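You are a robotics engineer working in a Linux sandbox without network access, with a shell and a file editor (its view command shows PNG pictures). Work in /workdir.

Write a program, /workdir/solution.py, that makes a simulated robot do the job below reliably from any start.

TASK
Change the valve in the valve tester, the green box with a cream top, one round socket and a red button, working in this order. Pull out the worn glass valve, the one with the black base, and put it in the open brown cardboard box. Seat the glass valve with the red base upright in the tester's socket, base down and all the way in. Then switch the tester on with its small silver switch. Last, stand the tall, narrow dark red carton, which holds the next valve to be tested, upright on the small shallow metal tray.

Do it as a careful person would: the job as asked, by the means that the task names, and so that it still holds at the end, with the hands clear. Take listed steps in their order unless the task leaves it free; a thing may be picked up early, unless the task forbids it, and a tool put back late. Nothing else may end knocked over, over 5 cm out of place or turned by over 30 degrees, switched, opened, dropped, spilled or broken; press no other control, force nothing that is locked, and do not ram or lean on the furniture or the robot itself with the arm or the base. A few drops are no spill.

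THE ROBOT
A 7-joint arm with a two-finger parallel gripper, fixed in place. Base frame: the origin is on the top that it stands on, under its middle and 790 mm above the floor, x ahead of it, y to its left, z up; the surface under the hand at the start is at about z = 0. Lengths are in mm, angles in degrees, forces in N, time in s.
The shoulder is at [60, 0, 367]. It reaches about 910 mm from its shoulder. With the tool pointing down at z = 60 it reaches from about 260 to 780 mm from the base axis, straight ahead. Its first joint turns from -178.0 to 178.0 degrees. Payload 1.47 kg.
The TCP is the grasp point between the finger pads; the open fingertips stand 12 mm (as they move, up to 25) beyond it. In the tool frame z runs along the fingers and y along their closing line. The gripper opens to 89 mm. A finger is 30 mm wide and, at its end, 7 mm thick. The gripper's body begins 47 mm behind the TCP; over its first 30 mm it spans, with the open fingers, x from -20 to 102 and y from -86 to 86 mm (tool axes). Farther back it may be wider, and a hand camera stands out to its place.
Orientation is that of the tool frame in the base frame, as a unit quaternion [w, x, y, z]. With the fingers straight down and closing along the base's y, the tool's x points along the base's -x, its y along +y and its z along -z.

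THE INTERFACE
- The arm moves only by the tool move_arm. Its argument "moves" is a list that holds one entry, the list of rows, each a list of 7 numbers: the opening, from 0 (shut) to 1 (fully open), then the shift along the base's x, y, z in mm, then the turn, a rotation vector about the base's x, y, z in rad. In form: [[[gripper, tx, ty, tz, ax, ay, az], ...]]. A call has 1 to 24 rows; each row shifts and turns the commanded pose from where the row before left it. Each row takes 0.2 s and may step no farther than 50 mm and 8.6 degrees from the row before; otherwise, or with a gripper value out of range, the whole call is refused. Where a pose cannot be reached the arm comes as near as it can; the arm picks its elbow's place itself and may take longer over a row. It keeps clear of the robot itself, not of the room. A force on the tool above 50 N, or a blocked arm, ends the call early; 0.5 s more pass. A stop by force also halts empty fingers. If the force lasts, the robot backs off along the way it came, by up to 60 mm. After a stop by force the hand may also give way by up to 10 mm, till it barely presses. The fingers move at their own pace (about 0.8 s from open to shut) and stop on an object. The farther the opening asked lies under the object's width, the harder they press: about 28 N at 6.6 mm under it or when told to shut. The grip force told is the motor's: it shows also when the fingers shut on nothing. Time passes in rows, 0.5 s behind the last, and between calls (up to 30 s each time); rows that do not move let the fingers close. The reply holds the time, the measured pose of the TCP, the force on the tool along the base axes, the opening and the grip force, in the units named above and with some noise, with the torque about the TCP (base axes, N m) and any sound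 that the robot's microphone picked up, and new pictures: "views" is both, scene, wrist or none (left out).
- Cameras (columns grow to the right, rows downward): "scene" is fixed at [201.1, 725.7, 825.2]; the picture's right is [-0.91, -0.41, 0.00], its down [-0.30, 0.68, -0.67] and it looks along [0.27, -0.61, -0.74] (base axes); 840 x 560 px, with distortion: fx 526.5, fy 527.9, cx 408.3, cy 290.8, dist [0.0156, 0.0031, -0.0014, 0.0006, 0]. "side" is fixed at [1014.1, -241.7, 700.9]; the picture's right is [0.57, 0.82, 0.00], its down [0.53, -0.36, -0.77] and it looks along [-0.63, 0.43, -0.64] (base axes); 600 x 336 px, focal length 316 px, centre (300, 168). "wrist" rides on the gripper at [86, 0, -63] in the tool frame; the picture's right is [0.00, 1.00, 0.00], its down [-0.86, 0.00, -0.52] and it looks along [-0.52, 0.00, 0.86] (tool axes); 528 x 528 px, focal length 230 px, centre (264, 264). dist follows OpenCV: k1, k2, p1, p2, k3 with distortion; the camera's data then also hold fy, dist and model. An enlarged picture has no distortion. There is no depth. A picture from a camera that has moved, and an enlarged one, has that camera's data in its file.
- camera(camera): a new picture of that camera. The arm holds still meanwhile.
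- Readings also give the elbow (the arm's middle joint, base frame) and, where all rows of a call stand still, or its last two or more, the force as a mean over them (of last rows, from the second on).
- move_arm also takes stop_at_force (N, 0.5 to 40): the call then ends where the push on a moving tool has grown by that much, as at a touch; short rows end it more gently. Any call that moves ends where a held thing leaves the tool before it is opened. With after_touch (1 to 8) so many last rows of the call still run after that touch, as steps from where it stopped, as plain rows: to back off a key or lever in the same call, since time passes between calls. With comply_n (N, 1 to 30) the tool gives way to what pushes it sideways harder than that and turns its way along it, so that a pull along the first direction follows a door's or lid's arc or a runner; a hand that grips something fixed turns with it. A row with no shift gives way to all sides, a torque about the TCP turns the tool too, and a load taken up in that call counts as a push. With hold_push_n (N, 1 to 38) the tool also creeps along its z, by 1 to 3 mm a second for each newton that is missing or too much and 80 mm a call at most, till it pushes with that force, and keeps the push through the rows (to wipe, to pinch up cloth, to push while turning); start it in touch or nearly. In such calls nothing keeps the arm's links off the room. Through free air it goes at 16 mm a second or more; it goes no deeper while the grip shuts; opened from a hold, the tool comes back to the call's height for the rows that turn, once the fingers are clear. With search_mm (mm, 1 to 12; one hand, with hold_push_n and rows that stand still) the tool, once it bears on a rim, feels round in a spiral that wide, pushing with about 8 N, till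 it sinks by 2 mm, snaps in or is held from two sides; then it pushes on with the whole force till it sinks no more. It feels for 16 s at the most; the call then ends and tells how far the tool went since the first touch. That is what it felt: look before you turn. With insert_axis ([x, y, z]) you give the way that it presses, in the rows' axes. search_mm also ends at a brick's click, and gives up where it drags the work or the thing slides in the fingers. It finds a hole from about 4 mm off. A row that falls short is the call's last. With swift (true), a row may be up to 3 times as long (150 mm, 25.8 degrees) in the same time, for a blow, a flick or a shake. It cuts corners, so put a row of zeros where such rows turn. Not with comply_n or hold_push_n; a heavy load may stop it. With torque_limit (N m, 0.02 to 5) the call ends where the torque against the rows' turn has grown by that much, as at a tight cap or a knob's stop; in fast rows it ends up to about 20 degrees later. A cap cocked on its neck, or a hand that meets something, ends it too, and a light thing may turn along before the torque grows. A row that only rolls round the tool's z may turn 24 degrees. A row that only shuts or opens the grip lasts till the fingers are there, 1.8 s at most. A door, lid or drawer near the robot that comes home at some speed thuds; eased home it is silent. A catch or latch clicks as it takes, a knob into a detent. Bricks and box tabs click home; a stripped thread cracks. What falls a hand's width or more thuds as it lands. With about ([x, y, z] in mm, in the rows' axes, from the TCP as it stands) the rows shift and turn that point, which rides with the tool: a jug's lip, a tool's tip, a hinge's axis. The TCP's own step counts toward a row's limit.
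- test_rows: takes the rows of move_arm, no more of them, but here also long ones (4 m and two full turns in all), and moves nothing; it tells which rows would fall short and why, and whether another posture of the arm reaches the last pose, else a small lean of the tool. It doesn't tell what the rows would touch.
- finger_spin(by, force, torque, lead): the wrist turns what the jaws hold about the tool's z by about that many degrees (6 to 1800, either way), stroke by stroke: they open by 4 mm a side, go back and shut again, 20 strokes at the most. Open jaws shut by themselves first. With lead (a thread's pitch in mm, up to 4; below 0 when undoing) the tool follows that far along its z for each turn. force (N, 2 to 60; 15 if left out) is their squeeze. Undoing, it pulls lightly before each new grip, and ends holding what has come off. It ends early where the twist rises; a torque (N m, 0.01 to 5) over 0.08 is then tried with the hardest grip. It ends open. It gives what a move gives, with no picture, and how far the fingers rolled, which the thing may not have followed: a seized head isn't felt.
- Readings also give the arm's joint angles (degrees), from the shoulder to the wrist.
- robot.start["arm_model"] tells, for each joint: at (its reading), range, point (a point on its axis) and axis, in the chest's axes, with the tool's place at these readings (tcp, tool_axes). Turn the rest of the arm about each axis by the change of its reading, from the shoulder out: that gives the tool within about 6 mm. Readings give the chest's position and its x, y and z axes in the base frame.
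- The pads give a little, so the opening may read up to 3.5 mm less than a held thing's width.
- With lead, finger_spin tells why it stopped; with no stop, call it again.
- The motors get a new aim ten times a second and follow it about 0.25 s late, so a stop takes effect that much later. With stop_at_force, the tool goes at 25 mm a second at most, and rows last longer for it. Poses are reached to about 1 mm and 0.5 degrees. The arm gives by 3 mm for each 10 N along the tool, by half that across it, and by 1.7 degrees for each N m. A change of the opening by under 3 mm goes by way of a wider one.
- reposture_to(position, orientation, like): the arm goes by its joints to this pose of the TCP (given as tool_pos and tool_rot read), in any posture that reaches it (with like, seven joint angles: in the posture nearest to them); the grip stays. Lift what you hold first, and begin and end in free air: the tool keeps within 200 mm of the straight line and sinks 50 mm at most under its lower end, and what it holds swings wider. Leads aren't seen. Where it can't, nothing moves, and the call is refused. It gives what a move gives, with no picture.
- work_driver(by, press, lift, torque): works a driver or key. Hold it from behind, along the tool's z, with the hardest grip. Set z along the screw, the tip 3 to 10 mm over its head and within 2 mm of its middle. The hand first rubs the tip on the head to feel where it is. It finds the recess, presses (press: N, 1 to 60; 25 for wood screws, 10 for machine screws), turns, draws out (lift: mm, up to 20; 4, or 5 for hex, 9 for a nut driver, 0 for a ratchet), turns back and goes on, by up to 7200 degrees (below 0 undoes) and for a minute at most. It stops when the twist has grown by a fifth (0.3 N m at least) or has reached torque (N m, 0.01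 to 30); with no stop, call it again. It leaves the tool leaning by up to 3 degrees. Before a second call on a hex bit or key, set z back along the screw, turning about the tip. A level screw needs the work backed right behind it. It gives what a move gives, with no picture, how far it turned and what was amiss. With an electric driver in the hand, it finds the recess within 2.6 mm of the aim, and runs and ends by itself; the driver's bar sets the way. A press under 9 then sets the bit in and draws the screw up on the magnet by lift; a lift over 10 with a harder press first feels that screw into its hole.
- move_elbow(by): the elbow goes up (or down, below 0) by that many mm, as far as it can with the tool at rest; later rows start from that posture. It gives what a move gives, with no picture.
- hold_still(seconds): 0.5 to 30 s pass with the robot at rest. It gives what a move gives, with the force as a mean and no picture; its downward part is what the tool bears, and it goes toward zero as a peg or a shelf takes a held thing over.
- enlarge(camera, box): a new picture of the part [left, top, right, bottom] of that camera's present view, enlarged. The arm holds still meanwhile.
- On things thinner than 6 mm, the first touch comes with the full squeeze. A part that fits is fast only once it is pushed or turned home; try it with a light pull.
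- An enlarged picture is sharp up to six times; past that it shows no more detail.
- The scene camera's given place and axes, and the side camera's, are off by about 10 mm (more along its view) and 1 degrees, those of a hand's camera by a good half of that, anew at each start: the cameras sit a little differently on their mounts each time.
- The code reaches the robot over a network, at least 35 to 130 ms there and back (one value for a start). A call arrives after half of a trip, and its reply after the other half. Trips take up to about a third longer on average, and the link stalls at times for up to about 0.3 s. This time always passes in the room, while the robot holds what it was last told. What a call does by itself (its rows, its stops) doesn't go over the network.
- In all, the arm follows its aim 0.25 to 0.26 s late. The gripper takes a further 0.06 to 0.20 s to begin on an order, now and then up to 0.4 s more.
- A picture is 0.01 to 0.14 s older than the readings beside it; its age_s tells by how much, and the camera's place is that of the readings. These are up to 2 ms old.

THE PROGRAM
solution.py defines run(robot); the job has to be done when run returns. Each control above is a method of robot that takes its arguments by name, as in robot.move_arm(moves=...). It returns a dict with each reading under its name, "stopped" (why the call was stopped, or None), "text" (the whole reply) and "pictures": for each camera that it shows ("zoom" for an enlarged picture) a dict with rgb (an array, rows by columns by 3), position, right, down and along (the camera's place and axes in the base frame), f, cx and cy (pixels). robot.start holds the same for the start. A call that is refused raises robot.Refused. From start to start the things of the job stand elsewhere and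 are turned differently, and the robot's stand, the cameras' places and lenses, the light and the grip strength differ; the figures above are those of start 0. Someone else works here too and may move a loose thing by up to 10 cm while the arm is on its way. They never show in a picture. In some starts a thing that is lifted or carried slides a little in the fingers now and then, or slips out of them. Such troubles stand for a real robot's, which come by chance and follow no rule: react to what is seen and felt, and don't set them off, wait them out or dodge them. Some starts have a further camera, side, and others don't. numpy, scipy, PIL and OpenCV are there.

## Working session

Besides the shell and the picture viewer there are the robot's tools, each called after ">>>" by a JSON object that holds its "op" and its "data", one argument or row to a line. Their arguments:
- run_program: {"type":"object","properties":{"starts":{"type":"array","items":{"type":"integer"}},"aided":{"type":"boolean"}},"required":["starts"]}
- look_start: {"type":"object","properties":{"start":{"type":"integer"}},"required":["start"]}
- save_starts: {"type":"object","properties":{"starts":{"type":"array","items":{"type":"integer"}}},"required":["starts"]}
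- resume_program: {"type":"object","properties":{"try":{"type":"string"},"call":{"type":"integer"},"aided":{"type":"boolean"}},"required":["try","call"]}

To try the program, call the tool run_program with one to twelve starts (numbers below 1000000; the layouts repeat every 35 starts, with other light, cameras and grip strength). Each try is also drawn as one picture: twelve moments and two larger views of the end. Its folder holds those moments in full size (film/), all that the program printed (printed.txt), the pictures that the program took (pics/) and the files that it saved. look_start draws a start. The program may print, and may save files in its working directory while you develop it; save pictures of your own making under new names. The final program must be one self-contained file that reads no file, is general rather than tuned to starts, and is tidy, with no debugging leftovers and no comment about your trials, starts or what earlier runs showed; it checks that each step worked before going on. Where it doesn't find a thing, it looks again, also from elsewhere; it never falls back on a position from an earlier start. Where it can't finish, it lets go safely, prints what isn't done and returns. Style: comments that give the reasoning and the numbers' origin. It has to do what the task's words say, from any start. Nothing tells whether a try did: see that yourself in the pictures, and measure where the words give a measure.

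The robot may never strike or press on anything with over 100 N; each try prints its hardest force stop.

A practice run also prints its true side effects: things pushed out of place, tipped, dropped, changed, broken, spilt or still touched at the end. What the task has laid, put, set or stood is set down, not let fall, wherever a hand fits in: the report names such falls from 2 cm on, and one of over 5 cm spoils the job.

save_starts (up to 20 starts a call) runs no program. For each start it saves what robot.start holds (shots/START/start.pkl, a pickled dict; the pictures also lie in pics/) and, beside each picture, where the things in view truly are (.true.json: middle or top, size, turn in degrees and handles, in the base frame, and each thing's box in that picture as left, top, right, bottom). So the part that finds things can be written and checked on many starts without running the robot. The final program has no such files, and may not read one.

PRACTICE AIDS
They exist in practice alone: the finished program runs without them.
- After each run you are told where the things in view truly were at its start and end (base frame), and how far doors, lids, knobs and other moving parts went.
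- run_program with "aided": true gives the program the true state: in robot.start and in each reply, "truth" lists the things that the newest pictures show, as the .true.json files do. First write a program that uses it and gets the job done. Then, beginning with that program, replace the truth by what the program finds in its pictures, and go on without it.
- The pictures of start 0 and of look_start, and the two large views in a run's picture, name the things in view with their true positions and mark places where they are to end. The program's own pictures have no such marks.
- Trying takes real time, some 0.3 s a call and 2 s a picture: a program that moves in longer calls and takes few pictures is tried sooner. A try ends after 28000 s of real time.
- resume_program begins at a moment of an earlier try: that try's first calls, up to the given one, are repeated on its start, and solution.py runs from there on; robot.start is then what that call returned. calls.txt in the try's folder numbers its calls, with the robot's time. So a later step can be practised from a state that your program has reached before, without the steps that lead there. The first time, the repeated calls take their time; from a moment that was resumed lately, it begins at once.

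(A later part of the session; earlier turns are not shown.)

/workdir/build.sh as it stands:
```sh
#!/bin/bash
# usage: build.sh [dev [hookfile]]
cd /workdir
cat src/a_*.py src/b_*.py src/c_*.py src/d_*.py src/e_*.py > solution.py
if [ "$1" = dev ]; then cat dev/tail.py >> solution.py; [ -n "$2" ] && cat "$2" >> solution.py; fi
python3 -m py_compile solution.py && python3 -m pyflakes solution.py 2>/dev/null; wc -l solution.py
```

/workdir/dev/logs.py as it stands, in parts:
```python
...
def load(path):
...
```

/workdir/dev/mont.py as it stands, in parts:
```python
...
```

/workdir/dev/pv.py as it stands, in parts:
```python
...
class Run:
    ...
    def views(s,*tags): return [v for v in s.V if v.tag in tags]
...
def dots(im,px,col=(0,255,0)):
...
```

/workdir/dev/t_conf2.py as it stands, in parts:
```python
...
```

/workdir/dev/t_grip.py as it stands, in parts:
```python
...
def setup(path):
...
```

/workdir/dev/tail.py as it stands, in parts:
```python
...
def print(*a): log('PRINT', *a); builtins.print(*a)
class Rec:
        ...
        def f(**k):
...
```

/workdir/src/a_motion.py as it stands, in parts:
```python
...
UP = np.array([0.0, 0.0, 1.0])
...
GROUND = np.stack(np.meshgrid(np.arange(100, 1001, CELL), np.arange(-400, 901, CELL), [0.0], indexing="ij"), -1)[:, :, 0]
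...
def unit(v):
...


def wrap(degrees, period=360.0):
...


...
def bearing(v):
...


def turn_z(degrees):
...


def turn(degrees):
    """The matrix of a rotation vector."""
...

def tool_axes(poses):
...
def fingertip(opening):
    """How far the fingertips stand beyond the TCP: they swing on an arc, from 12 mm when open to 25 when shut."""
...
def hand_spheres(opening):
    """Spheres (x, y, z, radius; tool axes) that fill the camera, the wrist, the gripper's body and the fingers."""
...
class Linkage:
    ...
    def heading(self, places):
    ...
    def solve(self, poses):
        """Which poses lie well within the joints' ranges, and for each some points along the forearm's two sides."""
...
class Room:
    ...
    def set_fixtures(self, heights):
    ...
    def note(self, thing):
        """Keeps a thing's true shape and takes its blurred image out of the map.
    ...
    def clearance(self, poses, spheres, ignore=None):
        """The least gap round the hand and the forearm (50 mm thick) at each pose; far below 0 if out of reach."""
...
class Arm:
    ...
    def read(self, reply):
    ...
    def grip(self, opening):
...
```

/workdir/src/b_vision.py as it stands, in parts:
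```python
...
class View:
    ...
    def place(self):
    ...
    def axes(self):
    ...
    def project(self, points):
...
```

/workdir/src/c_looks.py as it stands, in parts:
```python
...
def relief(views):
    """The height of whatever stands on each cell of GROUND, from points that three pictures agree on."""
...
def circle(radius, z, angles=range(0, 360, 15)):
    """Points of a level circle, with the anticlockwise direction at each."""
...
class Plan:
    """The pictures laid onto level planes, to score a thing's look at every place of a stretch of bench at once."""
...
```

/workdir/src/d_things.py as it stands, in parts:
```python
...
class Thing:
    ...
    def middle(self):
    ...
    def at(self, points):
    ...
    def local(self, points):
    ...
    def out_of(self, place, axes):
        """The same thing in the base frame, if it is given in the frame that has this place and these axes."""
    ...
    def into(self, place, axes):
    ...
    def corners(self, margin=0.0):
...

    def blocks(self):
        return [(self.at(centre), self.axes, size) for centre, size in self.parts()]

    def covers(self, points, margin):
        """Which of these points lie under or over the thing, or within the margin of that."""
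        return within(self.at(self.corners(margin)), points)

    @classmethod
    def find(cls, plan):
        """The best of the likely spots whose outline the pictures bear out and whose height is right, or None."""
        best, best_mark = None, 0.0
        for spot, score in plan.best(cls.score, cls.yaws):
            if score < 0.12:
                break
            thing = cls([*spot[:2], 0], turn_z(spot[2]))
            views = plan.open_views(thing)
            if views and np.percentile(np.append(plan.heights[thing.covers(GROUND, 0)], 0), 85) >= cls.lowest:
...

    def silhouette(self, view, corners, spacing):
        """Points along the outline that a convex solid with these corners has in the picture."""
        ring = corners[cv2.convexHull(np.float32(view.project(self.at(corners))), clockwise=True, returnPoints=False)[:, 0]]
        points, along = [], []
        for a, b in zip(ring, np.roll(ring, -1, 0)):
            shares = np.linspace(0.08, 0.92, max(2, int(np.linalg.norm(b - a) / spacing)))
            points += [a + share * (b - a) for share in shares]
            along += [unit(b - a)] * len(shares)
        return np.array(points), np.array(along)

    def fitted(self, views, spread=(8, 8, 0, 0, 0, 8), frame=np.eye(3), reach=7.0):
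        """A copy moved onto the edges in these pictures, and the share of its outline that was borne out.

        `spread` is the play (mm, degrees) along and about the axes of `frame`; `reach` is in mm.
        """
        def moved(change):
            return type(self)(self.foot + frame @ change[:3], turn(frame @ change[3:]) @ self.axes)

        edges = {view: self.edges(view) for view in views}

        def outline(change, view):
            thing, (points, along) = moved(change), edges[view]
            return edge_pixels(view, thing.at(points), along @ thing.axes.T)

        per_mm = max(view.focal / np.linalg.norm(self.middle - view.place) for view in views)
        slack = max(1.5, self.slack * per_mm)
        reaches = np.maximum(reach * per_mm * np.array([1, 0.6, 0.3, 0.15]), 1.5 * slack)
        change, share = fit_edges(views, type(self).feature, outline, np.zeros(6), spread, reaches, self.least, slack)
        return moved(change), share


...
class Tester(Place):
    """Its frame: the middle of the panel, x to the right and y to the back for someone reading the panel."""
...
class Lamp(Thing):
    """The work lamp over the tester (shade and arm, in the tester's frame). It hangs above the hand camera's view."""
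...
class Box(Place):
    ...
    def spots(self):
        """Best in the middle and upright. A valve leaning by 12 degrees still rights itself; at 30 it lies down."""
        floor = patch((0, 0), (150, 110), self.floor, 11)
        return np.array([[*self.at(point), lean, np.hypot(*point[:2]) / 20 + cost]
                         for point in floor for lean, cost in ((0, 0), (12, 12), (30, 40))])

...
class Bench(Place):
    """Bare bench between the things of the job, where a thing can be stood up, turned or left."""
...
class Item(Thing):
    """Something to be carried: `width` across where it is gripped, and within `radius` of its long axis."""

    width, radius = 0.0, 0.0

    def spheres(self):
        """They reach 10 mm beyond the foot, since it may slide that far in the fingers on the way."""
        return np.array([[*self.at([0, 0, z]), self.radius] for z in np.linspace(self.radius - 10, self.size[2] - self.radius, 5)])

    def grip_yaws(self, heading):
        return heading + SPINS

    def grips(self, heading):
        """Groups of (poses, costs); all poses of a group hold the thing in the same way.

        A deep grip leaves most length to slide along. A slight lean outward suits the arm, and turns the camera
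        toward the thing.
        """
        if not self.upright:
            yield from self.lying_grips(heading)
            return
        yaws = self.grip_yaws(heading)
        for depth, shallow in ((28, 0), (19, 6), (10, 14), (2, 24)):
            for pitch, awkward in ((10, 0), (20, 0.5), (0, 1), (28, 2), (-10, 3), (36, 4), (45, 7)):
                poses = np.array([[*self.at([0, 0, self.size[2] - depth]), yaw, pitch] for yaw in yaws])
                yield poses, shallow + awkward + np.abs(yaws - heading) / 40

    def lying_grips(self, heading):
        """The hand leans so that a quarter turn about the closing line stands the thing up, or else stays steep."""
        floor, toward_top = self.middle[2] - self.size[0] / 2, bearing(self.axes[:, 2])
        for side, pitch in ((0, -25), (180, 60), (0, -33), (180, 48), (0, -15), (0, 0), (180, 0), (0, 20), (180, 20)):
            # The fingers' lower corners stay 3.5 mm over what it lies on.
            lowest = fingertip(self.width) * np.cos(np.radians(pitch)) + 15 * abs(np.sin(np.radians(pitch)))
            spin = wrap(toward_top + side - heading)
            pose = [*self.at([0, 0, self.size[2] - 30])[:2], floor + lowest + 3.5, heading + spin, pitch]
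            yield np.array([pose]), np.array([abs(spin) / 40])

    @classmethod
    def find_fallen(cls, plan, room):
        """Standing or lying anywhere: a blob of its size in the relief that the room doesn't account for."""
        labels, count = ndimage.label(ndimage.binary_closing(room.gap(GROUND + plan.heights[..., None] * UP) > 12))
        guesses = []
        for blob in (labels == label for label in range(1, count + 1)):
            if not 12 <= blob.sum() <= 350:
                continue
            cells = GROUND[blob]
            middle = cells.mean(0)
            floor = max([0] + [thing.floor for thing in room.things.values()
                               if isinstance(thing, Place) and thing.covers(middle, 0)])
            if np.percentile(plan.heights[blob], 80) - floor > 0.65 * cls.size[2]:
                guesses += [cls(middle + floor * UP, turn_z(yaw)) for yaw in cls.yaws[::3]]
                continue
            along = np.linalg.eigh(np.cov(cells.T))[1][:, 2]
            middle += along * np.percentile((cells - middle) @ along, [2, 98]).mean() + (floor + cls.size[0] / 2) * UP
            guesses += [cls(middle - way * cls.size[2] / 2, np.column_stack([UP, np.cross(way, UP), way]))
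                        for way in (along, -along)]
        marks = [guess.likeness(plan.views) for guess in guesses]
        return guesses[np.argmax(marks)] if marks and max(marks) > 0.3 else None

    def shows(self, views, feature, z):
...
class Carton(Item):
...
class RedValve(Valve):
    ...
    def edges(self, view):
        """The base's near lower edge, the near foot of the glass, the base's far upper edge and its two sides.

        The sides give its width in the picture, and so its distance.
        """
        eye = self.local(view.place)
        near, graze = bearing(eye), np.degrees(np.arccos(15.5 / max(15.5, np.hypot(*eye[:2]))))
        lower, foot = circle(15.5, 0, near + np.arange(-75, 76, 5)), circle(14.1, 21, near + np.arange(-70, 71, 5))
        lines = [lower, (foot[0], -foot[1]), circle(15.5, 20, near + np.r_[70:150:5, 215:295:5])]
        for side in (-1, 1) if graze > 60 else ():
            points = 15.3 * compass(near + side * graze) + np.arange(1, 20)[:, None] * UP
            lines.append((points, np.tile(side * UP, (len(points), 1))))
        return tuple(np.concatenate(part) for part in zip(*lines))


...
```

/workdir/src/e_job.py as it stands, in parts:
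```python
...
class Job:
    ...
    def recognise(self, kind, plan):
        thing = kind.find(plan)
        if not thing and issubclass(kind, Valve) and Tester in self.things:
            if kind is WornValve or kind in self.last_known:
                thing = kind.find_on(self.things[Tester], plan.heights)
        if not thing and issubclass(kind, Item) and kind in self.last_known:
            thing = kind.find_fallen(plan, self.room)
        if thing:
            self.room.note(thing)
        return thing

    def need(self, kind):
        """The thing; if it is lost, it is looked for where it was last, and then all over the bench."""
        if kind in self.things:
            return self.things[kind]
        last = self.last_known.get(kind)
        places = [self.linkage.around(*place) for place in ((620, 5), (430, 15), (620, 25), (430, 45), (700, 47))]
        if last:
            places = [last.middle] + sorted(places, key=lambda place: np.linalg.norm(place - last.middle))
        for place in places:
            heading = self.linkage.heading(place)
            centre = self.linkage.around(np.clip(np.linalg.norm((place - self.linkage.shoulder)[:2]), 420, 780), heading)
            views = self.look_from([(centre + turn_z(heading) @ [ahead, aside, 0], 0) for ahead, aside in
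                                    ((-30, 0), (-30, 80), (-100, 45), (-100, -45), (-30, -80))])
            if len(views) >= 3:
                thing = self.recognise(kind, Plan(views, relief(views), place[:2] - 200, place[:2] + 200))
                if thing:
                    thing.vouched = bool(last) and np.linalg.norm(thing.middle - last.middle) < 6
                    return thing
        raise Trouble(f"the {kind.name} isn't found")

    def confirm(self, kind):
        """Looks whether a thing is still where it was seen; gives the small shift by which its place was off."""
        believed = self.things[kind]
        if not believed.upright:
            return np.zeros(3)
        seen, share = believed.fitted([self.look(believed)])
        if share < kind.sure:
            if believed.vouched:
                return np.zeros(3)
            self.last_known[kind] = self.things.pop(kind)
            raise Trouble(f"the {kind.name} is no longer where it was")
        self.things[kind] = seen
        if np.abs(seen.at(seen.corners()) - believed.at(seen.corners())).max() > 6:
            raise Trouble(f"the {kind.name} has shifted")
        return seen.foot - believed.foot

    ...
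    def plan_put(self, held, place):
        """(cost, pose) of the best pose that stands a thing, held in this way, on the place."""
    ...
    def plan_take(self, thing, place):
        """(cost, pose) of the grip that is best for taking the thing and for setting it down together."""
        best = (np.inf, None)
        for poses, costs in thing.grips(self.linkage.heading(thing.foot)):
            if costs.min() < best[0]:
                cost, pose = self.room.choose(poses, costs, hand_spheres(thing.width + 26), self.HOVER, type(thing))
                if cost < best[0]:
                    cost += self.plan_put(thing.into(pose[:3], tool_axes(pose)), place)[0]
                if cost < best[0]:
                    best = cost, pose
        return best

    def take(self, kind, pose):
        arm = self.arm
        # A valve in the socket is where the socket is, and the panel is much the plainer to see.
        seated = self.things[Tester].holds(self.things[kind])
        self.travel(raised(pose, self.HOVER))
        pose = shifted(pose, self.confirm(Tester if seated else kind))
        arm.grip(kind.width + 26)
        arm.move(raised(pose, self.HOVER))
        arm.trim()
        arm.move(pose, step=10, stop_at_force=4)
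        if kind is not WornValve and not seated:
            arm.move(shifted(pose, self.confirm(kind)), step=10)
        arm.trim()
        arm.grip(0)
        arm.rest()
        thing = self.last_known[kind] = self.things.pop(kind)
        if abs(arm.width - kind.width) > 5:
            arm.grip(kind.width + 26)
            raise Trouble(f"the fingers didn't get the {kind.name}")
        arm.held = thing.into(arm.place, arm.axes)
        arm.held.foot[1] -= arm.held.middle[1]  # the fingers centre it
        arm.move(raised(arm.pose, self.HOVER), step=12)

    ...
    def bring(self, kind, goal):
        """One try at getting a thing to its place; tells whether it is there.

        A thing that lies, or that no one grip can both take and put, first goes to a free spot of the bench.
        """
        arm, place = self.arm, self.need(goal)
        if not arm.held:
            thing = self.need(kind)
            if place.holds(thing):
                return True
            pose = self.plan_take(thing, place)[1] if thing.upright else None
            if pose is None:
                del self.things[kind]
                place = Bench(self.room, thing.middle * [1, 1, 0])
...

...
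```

View /workdir/tmp/m1.png

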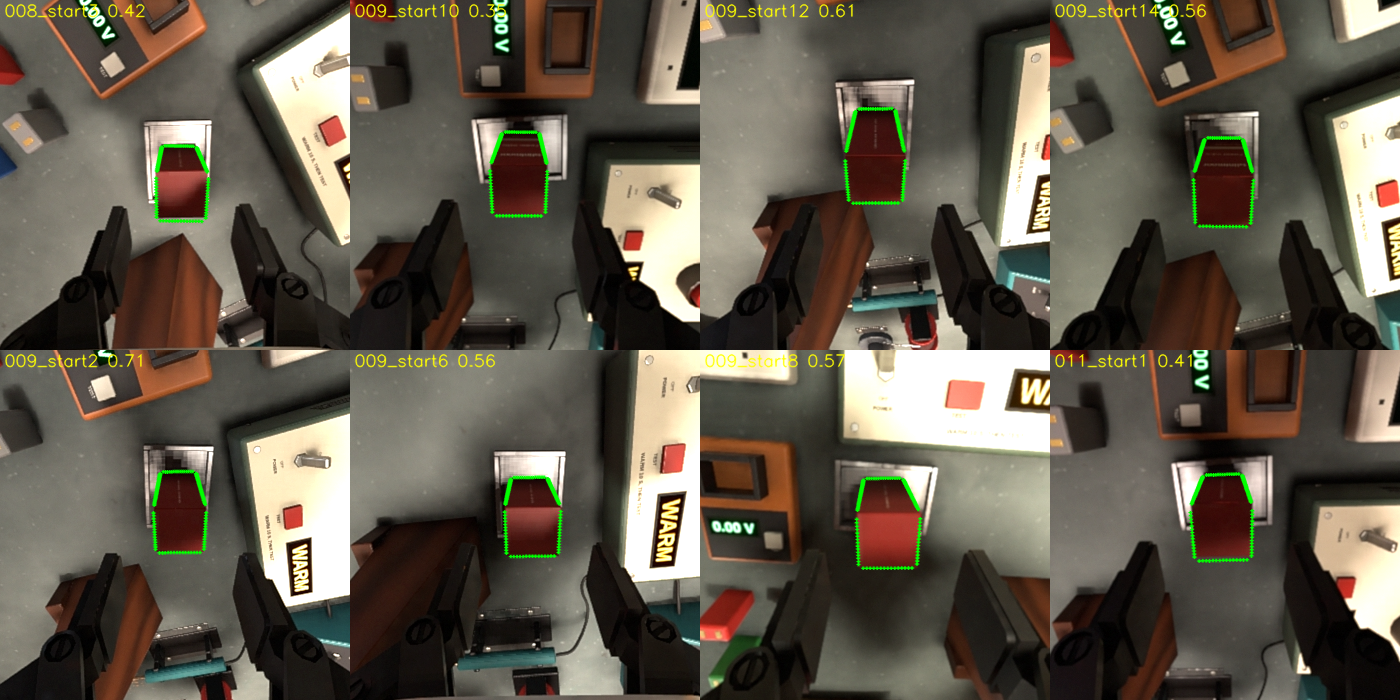

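```bash
cd /workdir; cat > dev/t_grip4.py <<'E'
from pv import *
D=pickle.load(open('/workdir/tmp/grips.pkl','rb'))
for name,kn,v,u,(rv,ru) in D:
    if kn!='Carton': continue
    t0=Carton([*ru['centre'][:2],0],turn_z(ru['yaw']))
    t0,s0=t0.fitted([rv]); held=t0.into(rv.tool_place,rv.tool_axes); held.foot[1]-=held.middle[1]
    fits=[]
    for slide in (0,8,-8,16,-16,24):
        for swing in (0,-10,10):
            g=held.out_of(v.tool_place-slide*UP,v.tool_axes@turn([0,swing,0])); fits.append(g.fitted([v],(10,2,10,0,10,0),v.tool_axes))
    seen,share=max(fits,key=lambda f:f[1]); c=np.array(u['centre'])
    print(name,v.i,'%.2f'%share,'mid err',turn_z(bearing(v.tool_axes[:,1])+90).T@(seen.middle-c),'tilt %.0f/%.0f'%(np.degrees(np.arccos(seen.axes[2,2])),u['tilt']),'| first %.2f'%fits[0][1],turn_z(bearing(v.tool_axes[:,1])+90).T@(fits[0][0].middle-c))
E
cd dev; python3 t_grip4.py; cd ..; python3 - <<'E'
p='src/d_things.py'; s=open(p).read()
a=s.index('    def silhouette'); b=s.index('    def fitted')
s=s[:a]+'''    def silhouette(self, view, corners, spacing):
        """Points along the outline that a convex solid with these corners has in the picture, evenly spread there."""
        pixels = view.project(self.at(corners))
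        ring = cv2.convexHull(np.float32(pixels), clockwise=True, returnPoints=False)[:, 0]
        points, along = [], []
        for a, b in zip(ring, np.roll(ring, -1)):
            count = np.linalg.norm(pixels[b] - pixels[a]) / (spacing * self.scale(view))
            shares = np.linspace(0.08, 0.92, int(np.clip(count, 2, 60)))
            points += [corners[a] + share * (corners[b] - corners[a]) for share in shares]
            along += [unit(corners[b] - corners[a])] * len(shares)
        return np.array(points), np.array(along)

    def scale(self, view):
        """Pixels for each millimetre at its distance."""
        return view.focal / np.linalg.norm(self.middle - view.place)

'''+s[b:]
s=s.replace("per_mm = max(view.focal / np.linalg.norm(self.middle - view.place) for view in views)","per_mm = max(self.scale(view) for view in views)")
open(p,'w').write(s)
E
cd dev; echo; python3 t_grip4.py;  python3 t_conf2.py | sed 's/p0[^b]*//'
```

```text
008_start3 138 0.87 mid err [-1.6 -0.6 -0.4] tilt 1/0 | first 0.84 [-1.6 -0.6 -0.3]
009_start10 111 0.73 mid err [-0.2  0.1 -0.1] tilt 0/0 | first 0.73 [-0.1  0.1 -0.1]
009_start12 109 0.80 mid err [-0.6  0.3 -0.7] tilt 0/0 | first 0.80 [-0.7  0.3 -0.9]
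009_start14 108 0.74 mid err [-1.5 -0.3 -0.7] tilt 0/0 | first 0.74 [-1.5 -0.3 -0.7]
009_start2 112 0.93 mid err [ 0.1 -0.8 -0.5] tilt 5/5 | first 0.90 [ 0.1 -0.8 -0.5]
009_start6 109 0.87 mid err [ 0.5 -0.1  1.5] tilt 1/0 | first 0.87 [ 0.5 -0.1  1.5]
009_start8 111 0.87 mid err [ 0.  -0.6 -0. ] tilt 1/0 | first 0.84 [-0.  -0.6 -0.1]
011_start1 102 0.67 mid err [-1.2 -0.1 -0.8] tilt 0/0 | first 0.67 [-1.2 -0.1 -0.9]
011_start11 112 0.78 mid err [-0.4 -0.1 -0.3] tilt 0/0 | first 0.45 [-1.3 -0.   2.4]
011_start13 105 0.76 mid err [-0.6 -0.4  0.3] tilt 0/0 | first 0.76 [-0.6 -0.4  0.2]
011_start9 108 0.70 mid err [-1.3  0.  -0.6] tilt 0/0 | first 0.70 [-1.3  0.  -0.6]

008_start3 138 0.85 mid err [-1.6 -0.6 -0.5] tilt 1/0 | first 0.80 [-1.7 -0.6 -0.5]
009_start10 111 0.72 mid err [-0.2  0.1 -0.1] tilt 0/0 | first 0.68 [-0.2  0.1 -0.1]
009_start12 109 0.89 mid err [0.2 0.3 0.3] tilt 0/0 | first 0.77 [-0.8  0.3 -0.9]
009_start14 108 0.77 mid err [-1.5 -0.3 -0.7] tilt 1/0 | first 0.72 [-1.6 -0.3 -0.7]
009_start2 112 0.92 mid err [ 0.2 -0.7 -0.4] tilt 5/5 | first 0.91 [ 0.1 -0.8 -0.5]
009_start6 109 0.86 mid err [ 0.5 -0.2  1.6] tilt 1/0 | first 0.86 [ 0.5 -0.2  1.5]
009_start8 111 0.84 mid err [-0.  -0.5 -0.1] tilt 1/0 | first 0.82 [-0.  -0.5 -0.1]
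011_start1 102 0.61 mid err [-1.  -0.1 -0.4] tilt 0/0 | first 0.61 [-1.  -0.1 -0.4]
011_start11 112 0.80 mid err [-0.4 -0.  -0.3] tilt 0/0 | first 0.77 [-0.5 -0.  -0.4]
011_start13 105 0.81 mid err [-0.6 -0.5  0.3] tilt 0/0 | first 0.76 [-0.6 -0.5  0.2]
011_start9 108 0.75 mid err [-1.2 -0.1 -0.4] tilt 0/0 | first 0.75 [-1.2 -0.1 -0.4]
008_start3 b0 0.97 [0.5 0.1] | b0 0.97 [-0.3  0.4] | b2 0.58 [1.  0.5]
009_start10 b0 0.86 [ 0.5 -0.1] | b0 0.94 [ 0.8 -0. ] | b2 0.73 [-0.1  0.2]
009_start12 b0 0.97 [-0.4  0.6] | b0 0.97 [-0.3  0.5] | b2 0.66 [0.4 0.1]
009_start14 b0 0.95 [ 0.1 -0.9] | b0 0.90 [-0.2 -1.1] | b2 0.63 [ 0.3 -0.1]
009_start2 b0 0.97 [-0.5 -0.5] | b0 0.87 [-0.5 -0.6] | b2 0.74 [0.5 0.1]
009_start6 b0 0.94 [-0.1 -0.3] | b0 0.87 [-0.2 -0.5] | b2 0.60 [-0.2  0.4]
009_start8 b0 0.61 [-0.7 -0.3] | b0 0.95 [-0.2 -0.3] | b2 0.59 [-0.1  0.1]
011_start1 b0 0.80 [ 0.3 -0.5] | b0 0.79 [ 0.3 -0.8] | b2 0.68 [ 0.6 -0.2]
011_start11 b0 0.97 [-0.6  0.1] | b0 0.89 [-0.5  0.3] | b2 0.67 [-0.4  0.5]
011_start13 b0 0.60 [-0.4 -0.1] | b0 0.91 [-0.8  0. ] | b2 0.61 [-0.  -0.7]
011_start5 
011_start7 
011_start9 b0 0.93 [ 0.2 -0.5] | b0 0.84 [-0.3 -0.7] | b2 0.90 [-0.4 -0.2]
```

```bash
cd /workdir; grep -v "^      fit" runs/011_start7/trace.txt | cut -c1-200 | sed -n '18,45p'; python3 dev/logs.py runs/011_start7 tmp/m0.png 3 0.8 look_from; python3 - <<'E'
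import sys; sys.path.insert(0,'/workdir/dev')
from logs import load
L=load('/workdir/runs/011_start7')
print([i for i,l in enumerate(L) if l[3]=='look_from' and l[2].get('pictures')])
print([t for t in L[-1][2].get('truth',[]) if 'valve' in t['name']] or [t for l in L[::-1] if l[2].get('truth') for t in l[2]['truth'] if t['name']=='power valve'][:2])
E
```

```text
[52-68 t150 c0.3] take(RedValve, [376.3 304.2  53.   43.9  10. ]) -> None 
PRINT Trying again: the valve with the red base slipped out of the fingers
[72-74 t161 c0.0] back_off() -> None 
[85-84 t173 c2.0] recognise(RedValve, Plan) -> RedValve[564.3 313.4  15.5] y0 t90 err[2.1 4.7 0.5] tt91 
[85-84 t173 c0.1] plan_take(RedValve[564.3 313.4  15.5] y0 t90, Bench[539.1 281.7   0. ] y0 t0) -> (inf, None) 
PRINT Trying again: the hand has no room to take the valve with the red base
[85-84 t173 c0.0] back_off() -> None 
[95-94 t193 c1.8] recognise(RedValve, Plan) -> RedValve[565.2 314.2  15.5] y0 t90 err[2.5 5.9 0.5] tt91 
[95-94 t193 c0.1] plan_take(RedValve[565.2 314.2  15.5] y0 t90, Bench[539.5 282.9   0. ] y0 t0) -> (inf, None) 
PRINT Trying again: the hand has no room to take the valve with the red base
[95-94 t193 c0.0] back_off() -> None 
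[105-104 t213 c1.7] recognise(RedValve, Plan) -> RedValve[568.2 314.1  15.5] y0 t90 err[2.9 8.1 0.5] tt91 
[105-104 t213 c0.1] plan_take(RedValve[568.2 314.1  15.5] y0 t90, Bench[539.9 285.1   0. ] y0 t0) -> (inf, None) 
PRINT Trying again: the hand has no room to take the valve with the red base
[105-104 t213 c0.0] back_off() -> None 
[115-114 t232 c2.2] recognise(RedValve, Plan) -> RedValve[564.5 314.2  15.5] y0 t90 err[2.5 5.4 0.5] tt91 
[115-114 t232 c0.1] plan_take(RedValve[564.5 314.2  15.5] y0 t90, Bench[539.5 282.4   0. ] y0 t0) -> (inf, None) 
PRINT Trying again: the hand has no room to take the valve with the red base
[115-114 t232 c0.0] back_off() -> None 
[125-124 t253 c2.1] recognise(RedValve, Plan) -> RedValve[566.  312.6  15.5] y0 t90 err[1.5 5.8 0.5] tt91 
[125-124 t253 c0.1] plan_take(RedValve[566.  312.6  15.5] y0 t90, Bench[538.5 282.8   0. ] y0 t0) -> (inf, None) 
PRINT Trying again: the hand has no room to take the valve with the red base
[125-124 t253 c0.0] back_off() -> None 
[135-134 t274 c2.1] recognise(RedValve, Plan) -> RedValve[566.4 314.9  15.5] y0 t90 err[3.3 7.  0.5] tt91 
[135-134 t274 c0.1] plan_take(RedValve[566.4 314.9  15.5] y0 t90, Bench[540.3 284.    0. ] y0 t0) -> (inf, None) 
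PRINT Trying again: the hand has no room to take the valve with the red base
[135-134 t274 c0.0] back_off() -> None 
[145-144 t294 c2.1] recognise(RedValve, Plan) -> RedValve[565.  314.4  15.5] y0 t90 err[1.8 6.5 0.5] tt91 
[28, 30, 32, 76, 78, 80, 82, 84, 86, 88, 90, 92, 94, 96, 98, 100, 102, 104, 106, 108, 110, 112, 114, 116, 118, 120, 122, 124, 126, 128, 130, 132, 134, 136, 138, 140, 142, 144]
[{'name': 'power valve', 'centre': [489.0, 491.0, 47.0], 'size': [31.0, 31.0, 81.0], 'yaw': 18.0, 'tilt': 0, 'foot_top_z': [6.0, 87.0]}, {'name': 'power valve', 'centre': [537.0, 277.0, 15.0], 'size': [31.0, 31.0, 81.0], 'yaw': -37.0, 'tilt': 91, 'foot_top_z': [-2.0, 32.0]}, {'name': 'valve tester socket', 'top': [732.0, -53.0, 63.0], 'size': [36.0, 36.0], 'yaw': -135.0}, {'name': 'valve tester power switch', 'centre': [753.0, 68.0, 72.0], 'handles': [[751.0, 70.0, 77.0]], 'moves': 'turns', 'axis': [0.71, 0.71, 0.0], 'pivot': [757.0, 64.0, 60.0], 'now': -0.0, 'shut_open': [0.0, 50.0]}, {'name': 'boxed power valve', 'centre': [475.0, 245.0, 48.0], 'size': [38.0, 38.0, 95.0], 'yaw': 125.0, 'tilt': 0, 'foot_top_z': [0.0, 95.0]}, {'name': 'valve tester test button', 'centre': [714.0, 36.0, 63.0], 'handles': [[714.0, 36.0, 65.0]], 'moves': 'slides', 'axis': [0.0, 0.0, -1.0], 'now': -0.0, 'shut_open': [0.0, 2.0]}]
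```

```bash
cd /workdir; python3 dev/logs.py runs/011_start7 tmp/m1.png 3 0.85 76 78 80 82 84 3
```

```text
(no output)
```

View /workdir/tmp/m1.png

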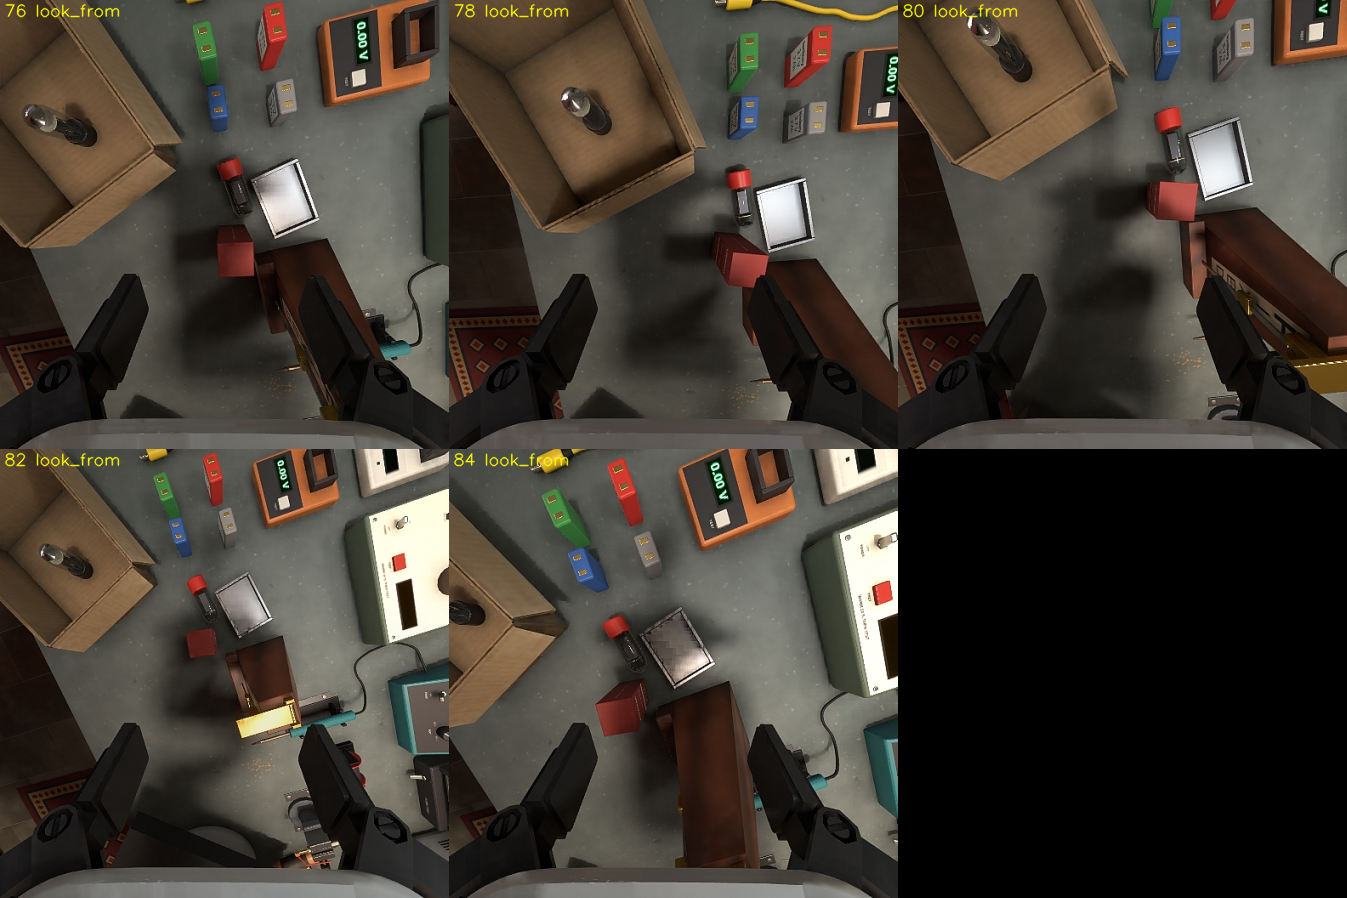

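```bash
cd /workdir/dev; cat t_plan.py; cat > st.py <<'E'
"""offline job state after the survey of a logged run (cached)"""
from t_grip import *
class Fake:
    class Refused(Exception): pass
    def __init__(s,start): s.start=start
def state(path):
    r=setup(path); job=Job(Fake(r.L[0][2])); job.mount=r.mount; f=f'/workdir/tmp/st_{r.name}.pkl'
    if os.path.exists(f):
        h,th=pickle.load(open(f,'rb')); job.room.set_fixtures(h)
        for n,(foot,axes) in th.items(): job.things[globals()[n]]=globals()[n](foot,axes)
    else:
        sv=r.views('survey')[:12]; t=Tester([*r.panel[:2],0],turn_z(r.panel[2])).fitted(sv)[0]
        job.things[Lamp]=Lamp(t.foot,t.axes); plan=Plan(sv,relief(sv),GROUND[0,0,:2],GROUND[-1,-1,:2]); job.room.set_fixtures(plan.heights); job.room.note(t)
        for k in (Box,Tray,Carton,RedValve,WornValve): job.recognise(k,plan)
        pickle.dump((job.room.heights,{k.__name__:(v.foot,v.axes) for k,v in job.things.items()}),open(f,'wb'))
    return r,job
def scan(r,idx,place):
    vs=[v for v in r.V if v.i in idx]; return Plan(vs,relief(vs),np.array(place[:2])-200.,np.array(place[:2])+200.)
def hmap(job,extra=()):
    im=cv2.applyColorMap(np.uint8(np.clip(job.room.heights*2,0,255)),cv2.COLORMAP_TURBO)[::-1,::-1]; im=cv2.resize(im,None,fx=4,fy=4,interpolation=cv2.INTER_NEAREST)
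    for t in list(job.things.values())+list(extra):
        if isinstance(t,Lamp): continue
        c=t.at(t.corners()); px=np.column_stack([(902.5-c[:,1])*.8,(1002.5-c[:,0])*.8]); cv2.polylines(im,[cv2.convexHull(px.astype(np.int32))],True,(255,255,255),1)
    return im
E
cat > t_fall.py <<'E'
from st import *
ims=[]
for p,idx,near in (('../runs/011_start7',range(76,85),(500,280)),('../runs/011_start5',range(91,101),(732,-53))):
    r,job=state(p); job.last_known[RedValve]=job.things.pop(RedValve); job.things.pop(WornValve)
    plan=scan(r,idx,near); th=job.recognise(RedValve,plan); print(p,th.middle,bearing(th.axes[:,2]))
    for poses,costs in th.grips(job.linkage.heading(th.foot)):
        print(poses[0],job.linkage.solve(poses)[0],[job.room.clearance(poses,hand_spheres(th.width+o),RedValve) for o in (26,12)])
    ims.append(hmap(job)[150:650,250:850])
cv2.imwrite('/workdir/tmp/m1.png',np.hstack(ims))
E
time python3 t_fall.py
```

```text
from pv import *
def job_for(path):
    r=Run(path); bench(r)
    class R: start=r.L[0][2]
    j=Job(R); j.mount=r.mount; V=r.views('survey'); f='/workdir/tmp/H_%s.npy'%r.name
    if not os.path.exists(f): np.save(f,relief(V))
    te=Tester([*r.panel[:2],0],turn_z(r.panel[2])); j.things[Lamp]=Lamp(te.foot,te.axes)
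    plan=Plan(V,np.load(f),GROUND[0,0,:2],GROUND[-1,-1,:2]); j.room.set_fixtures(plan.heights); j.room.note(te)
    for K,n in ((Box,'box'),(Tray,'tray'),(Carton,'carton'),(RedValve,'red'),(WornValve,'worn')):
        th=j.recognise(K,plan); print(n,None if th is None else (th.foot-r.truth[n]['c'])[:2],end=' ')
    print(); return j,r
if __name__=='__main__':
  for path in sys.argv[1:]:
    t=time.time(); j,r=job_for(path); print(r.name,'%.0fs'%(time.time()-t))
    for K,G in ((WornValve,Box),(RedValve,Tester),(Carton,Tray)):
        t=time.time(); th=j.things[K]; c,p=j.plan_take(th,j.things[G])
        if p is None: print('  NONE',K.name); continue
        held=th.into(p[:3],tool_axes(p)); c2,q=j.plan_put(held,j.things[G]); g=j.room.clearance(p[None],hand_spheres(K.width+26),K)[0]; g2=j.room.clearance(q[None],hand_spheres(K.width+20),K)[0]
        del j.things[K]; t1=time.time(); rt=j.room.route(raised(p,70),raised(q,G.hover),np.r_[hand_spheres(K.width),held.spheres()])
        print('  %s cost %.1f %s gap %.0f -> %s gap %.0f  route %d zmax %.0f %.1fs %.1fs'%(K.__name__,c,p,g,q,g2,len(rt),max(x[2] for x in rt),t1-t,time.time()-t1))
        j.things[K]=K(held.out_of(q[:3],tool_axes(q)).foot,np.eye(3))
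../runs/011_start7 [539.1 281.7  15.5] -128.478292448088
[ 532.6  273.4   32.1 -128.5  -25. ] [False] [array([-1000.]), array([-1000.])]
[532.6 273.4  28.8  51.5  60. ] [ True] [array([-43.]), array([-43.])]
[ 532.6  273.4   32.3 -128.5  -33. ] [False] [array([-1000.]), array([-1000.])]
[532.6 273.4  31.1  51.5  48. ] [ True] [array([-41.2]), array([-41.2])]
[ 532.6  273.4   31.1 -128.5  -15. ] [ True] [array([-21.]), array([-21.])]
[ 532.6  273.4   28.1 -128.5    0. ] [False] [array([-1000.]), array([-1000.])]
[532.6 273.4  28.1  51.5   0. ] [ True] [array([-8.5]), array([-6.3])]
[ 532.6  273.4   31.7 -128.5   20. ] [False] [array([-1000.]), array([-1000.])]
[532.6 273.4  31.7  51.5  20. ] [False] [array([-1000.]), array([-1000.])]
../runs/011_start5 [743.2  14.7  75.5] 77.94457893547981
[745.4  25.   92.1  77.9 -25. ] [False] [array([-1000.]), array([-1000.])]
[ 745.4   25.    88.8 -102.1   60. ] [False] [array([-1000.]), array([-1000.])]
[745.4  25.   92.3  77.9 -33. ] [False] [array([-1000.]), array([-1000.])]
[ 745.4   25.    91.1 -102.1   48. ] [False] [array([-1000.]), array([-1000.])]
[745.4  25.   91.1  77.9 -15. ] [ True] [array([-2.7]), array([-4.4])]
[745.4  25.   88.1  77.9   0. ] [ True] [array([-3.5]), array([-5.2])]
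[ 745.4   25.    88.1 -102.1    0. ] [ True] [array([-3.5]), array([-5.2])]
[745.4  25.   91.7  77.9  20. ] [ True] [array([-2.5]), array([-3.8])]
[ 745.4   25.    91.7 -102.1   20. ] [ True] [array([-2.5]), array([-4.1])]
real	2m3.398s
user	1m51.134s
sys	0m3.973s
```

```bash
cd /workdir; python3 - <<'E'
p='src/d_things.py'; s=open(p).read()
a=s.index('    def lying_grips'); b=s.index('    @classmethod\n    def find_fallen')
s=s[:a]+'''    def lying_grips(self, heading):
        """The hand leans so that a quarter turn about the closing line stands the thing up, or else stays steep.

        Best is a grip near the top end with the fingertips just over what it lies on; in a tight spot they only
        reach past its axis.
        """
        toward_top, half = bearing(self.axes[:, 2]), self.size[0] / 2
        holds = np.array([[*self.at([0, 0, self.size[2] - back]) - below * UP, abs(back - 25) / 4 + half - below]
                          for back in (15, 25, 35, 50, 65) for below in (half - 3.5, 4)])
        for side, pitch in ((0, -25), (180, 60), (0, -33), (180, 48), (0, -15), (0, 0), (180, 0), (0, 20), (180, 20)):
            # How far the fingers' lower corners hang under the TCP.
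            hang = fingertip(self.width) * np.cos(np.radians(pitch)) + 15 * abs(np.sin(np.radians(pitch)))
            spin = wrap(toward_top + side - heading)
            poses = np.array([[*hold[:3] + hang * UP, heading + spin, pitch] for hold in holds])
            yield poses, holds[:, 3] + abs(spin) / 40

'''+s[b:]
s=s.replace('''    width, radius = 0.0, 0.0

''','''    width, radius = 0.0, 0.0

    @property
    def opening(self):
        """The fingers' opening for coming down round it. What has fallen tends to lie close to other things."""
        return self.width + (26 if self.upright else 14)

''')
s=s.replace('''        return guesses[np.argmax(marks)] if marks and max(marks) > 0.3 else None
''','''        if not marks or max(marks) < 0.3:
            return None
        rough = guesses[np.argmax(marks)]
        fine, share = rough.fitted(plan.views, reach=10.0)
        thing = fine if share > 0.3 else rough
        thing.vouched = True
        return thing
''')
s=s.replace('''        eye = self.local(view.place)
        near, graze''','''        if not self.upright:
            return self.silhouette(view, np.concatenate([circle(15.5, z)[0] for z in (0, 21)]), 1.5)
        eye = self.local(view.place)
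        near, graze''')
s=s.replace("for lean, cost in ((0, 0), (12, 12), (30, 40))])","for lean, cost in ((0, 0), (12, 12), (30, 40), (90, 45), (-90, 45))])")
s=s.replace('A valve leaning by 12 degrees still rights itself; at 30 it lies down.','A valve leaning by 12 degrees still rights itself; beyond, it is laid.')
open(p,'w').write(s)
p='src/e_job.py'; s=open(p).read()
s=s.replace('''        if thing:
            self.room.note(thing)
        return thing
''','''        if thing and thing.upright:
            self.room.note(thing)
        elif thing:
            self.things[kind] = thing
        return thing
''')
s=s.replace('''        if not believed.upright:
            return np.zeros(3)
''','')
s=s.replace("thing.vouched = bool(last) and np.linalg","thing.vouched |= bool(last) and np.linalg")
s=s.replace("hand_spheres(thing.width + 26)","hand_spheres(thing.opening)")
s=s.replace('''        seated = self.things[Tester].holds(self.things[kind])
''','''        seated, opening = self.things[Tester].holds(self.things[kind]), self.things[kind].opening
''')
s=s.replace("arm.grip(kind.width + 26)","arm.grip(opening)")
s=s.replace("pose = self.plan_take(thing, place)[1] if thing.upright else None","pose = self.plan_take(thing, place)[1]")
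s=s.replace("A thing that lies, or that no one grip can both take and put, first","A thing that no one grip can both take and put, as is likely if it lies, first")
open(p,'w').write(s)
E
cd dev; cat > t_fall.py <<'E'
from st import *
ims=[]
for p,idx,near in (('../runs/011_start7',range(76,85),(500,280)),('../runs/011_start5',range(91,101),(732,-53))):
    r,job=state(p); job.last_known[RedValve]=job.things.pop(RedValve); job.things.pop(WornValve)
    plan=scan(r,idx,near); th=job.recognise(RedValve,plan); print(p,th.middle,bearing(th.axes[:,2]),tr(plan.views[0],'power valve',th.middle)['centre'])
    for poses,costs in th.grips(job.linkage.heading(th.foot)):
        print(poses[0,3:],job.room.clearance(poses,hand_spheres(th.opening),RedValve))
    t=time.time(); print(job.plan_take(th,job.things[Tester]),time.time()-t)
    del job.things[RedValve]; b=Bench(job.room,th.middle*[1,1,0]); job.things[RedValve]=th
    c,pose=job.plan_take(th,b); print(c,pose,len(b.bare),time.time()-t)
    if pose is not None: print(job.plan_put(th.into(pose[:3],tool_axes(pose)),b))
    im=hmap(job); dots(im,np.column_stack([(902.5-b.bare[:,1])*.8,(1002.5-b.bare[:,0])*.8]),(255,255,255))
    ims.append(im[100:720,200:850])
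cv2.imwrite('/workdir/tmp/m1.png',np.hstack(ims))
E
time python3 t_fall.py
```

```text
../runs/011_start7 [537.1 276.6  15.5] -127.25410024281281 [537.0, 277.0, 15.0]
[-127.3  -25. ] [-1000. -1000. -1000. -1000. -1000. -1000. -1000. -1000. -1000. -1000.]
[52.7 60. ] [-43.  -43.  -43.  -43.  -43.  -43.  -43.  -43.  -48.2 -43. ]
[-127.3  -33. ] [-1000. -1000. -1000. -1000. -1000. -1000. -1000. -1000. -1000. -1000.]
[52.7 48. ] [-43.  -43.  -43.  -43.  -43.  -43.  -41.8 -40.5 -43.  -43. ]
[-127.3  -15. ] [-21.2 -21.  -21.  -20.4 -21.  -19.8 -12.1  -9.7  -8.2  -8.2]
[-127.3    0. ] [-1000. -1000. -1000. -1000. -1000. -1000. -1000. -1000. -1000. -1000.]
[52.7  0. ] [-7.6 -7.6 -8.  -2.  -7.9 -2.  -8.2 -2.   0.3  0.9]
[-127.3   20. ] [-1000. -1000. -1000. -1000. -1000. -1000. -1000. -1000. -1000. -1000.]
[52.7 20. ] [  -22.4 -1000.  -1000.  -1000.  -1000.     -7.3   -10.2    -1.  -1000.  -1000. ]
(inf, None) 0.13431668281555176
inf None 28 0.315990686416626
../runs/011_start5 [743.   23.4  75.5] 77.23865097721833 [745.0, 23.0, 75.0]
[ 77.2 -25. ] [-1000.  -1000.  -1000.  -1000.  -1000.  -1000.     -3.      4.3     5.2    10. ]
[-102.8   60. ] [-1000. -1000. -1000. -1000. -1000. -1000. -1000. -1000. -1000. -1000.]
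[ 77.2 -33. ] [-1000. -1000. -1000. -1000. -1000. -1000. -1000. -1000. -1000. -1000.]
[-102.8   48. ] [-1000. -1000. -1000. -1000. -1000. -1000. -1000. -1000. -1000. -1000.]
[ 77.2 -15. ] [-0.9  5.4 -2.3  4.1 -4.2  3.8 -4.2  3.8  3.6  7.1]
[77.2  0. ] [-5.   2.5 -5.   3.  -5.   3.  -5.   3.  -0.2  4.1]
[-102.8    0. ] [-5.   2.5 -5.   3.  -5.   3.  -5.   3.  -0.2  4.1]
[77.2 20. ] [-1.6  1.  -4.   4.  -4.   4.  -0.3  5.   3.6  9.7]
[-102.8   20. ] [-1000.  -1000.     -3.8     4.     -4.      4.     -3.9     4.      5.      8.5]
(np.float64(34.40035302594086), array([748.7,  48.3,  99.1,  77.2, -15. ])) 0.19480490684509277
40.74548558752386 [748.7  48.3  99.1  77.2 -15. ] 38 3.6112544536590576
(np.float64(6.345132561582998), array([518.7, 265.6,  66. , 142.5,  75. ]))
real	0m30.574s
user	0m26.500s
sys	0m1.079s
```

```bash
cd /workdir; ./build.sh dev
```

```text
1531 solution.py
```

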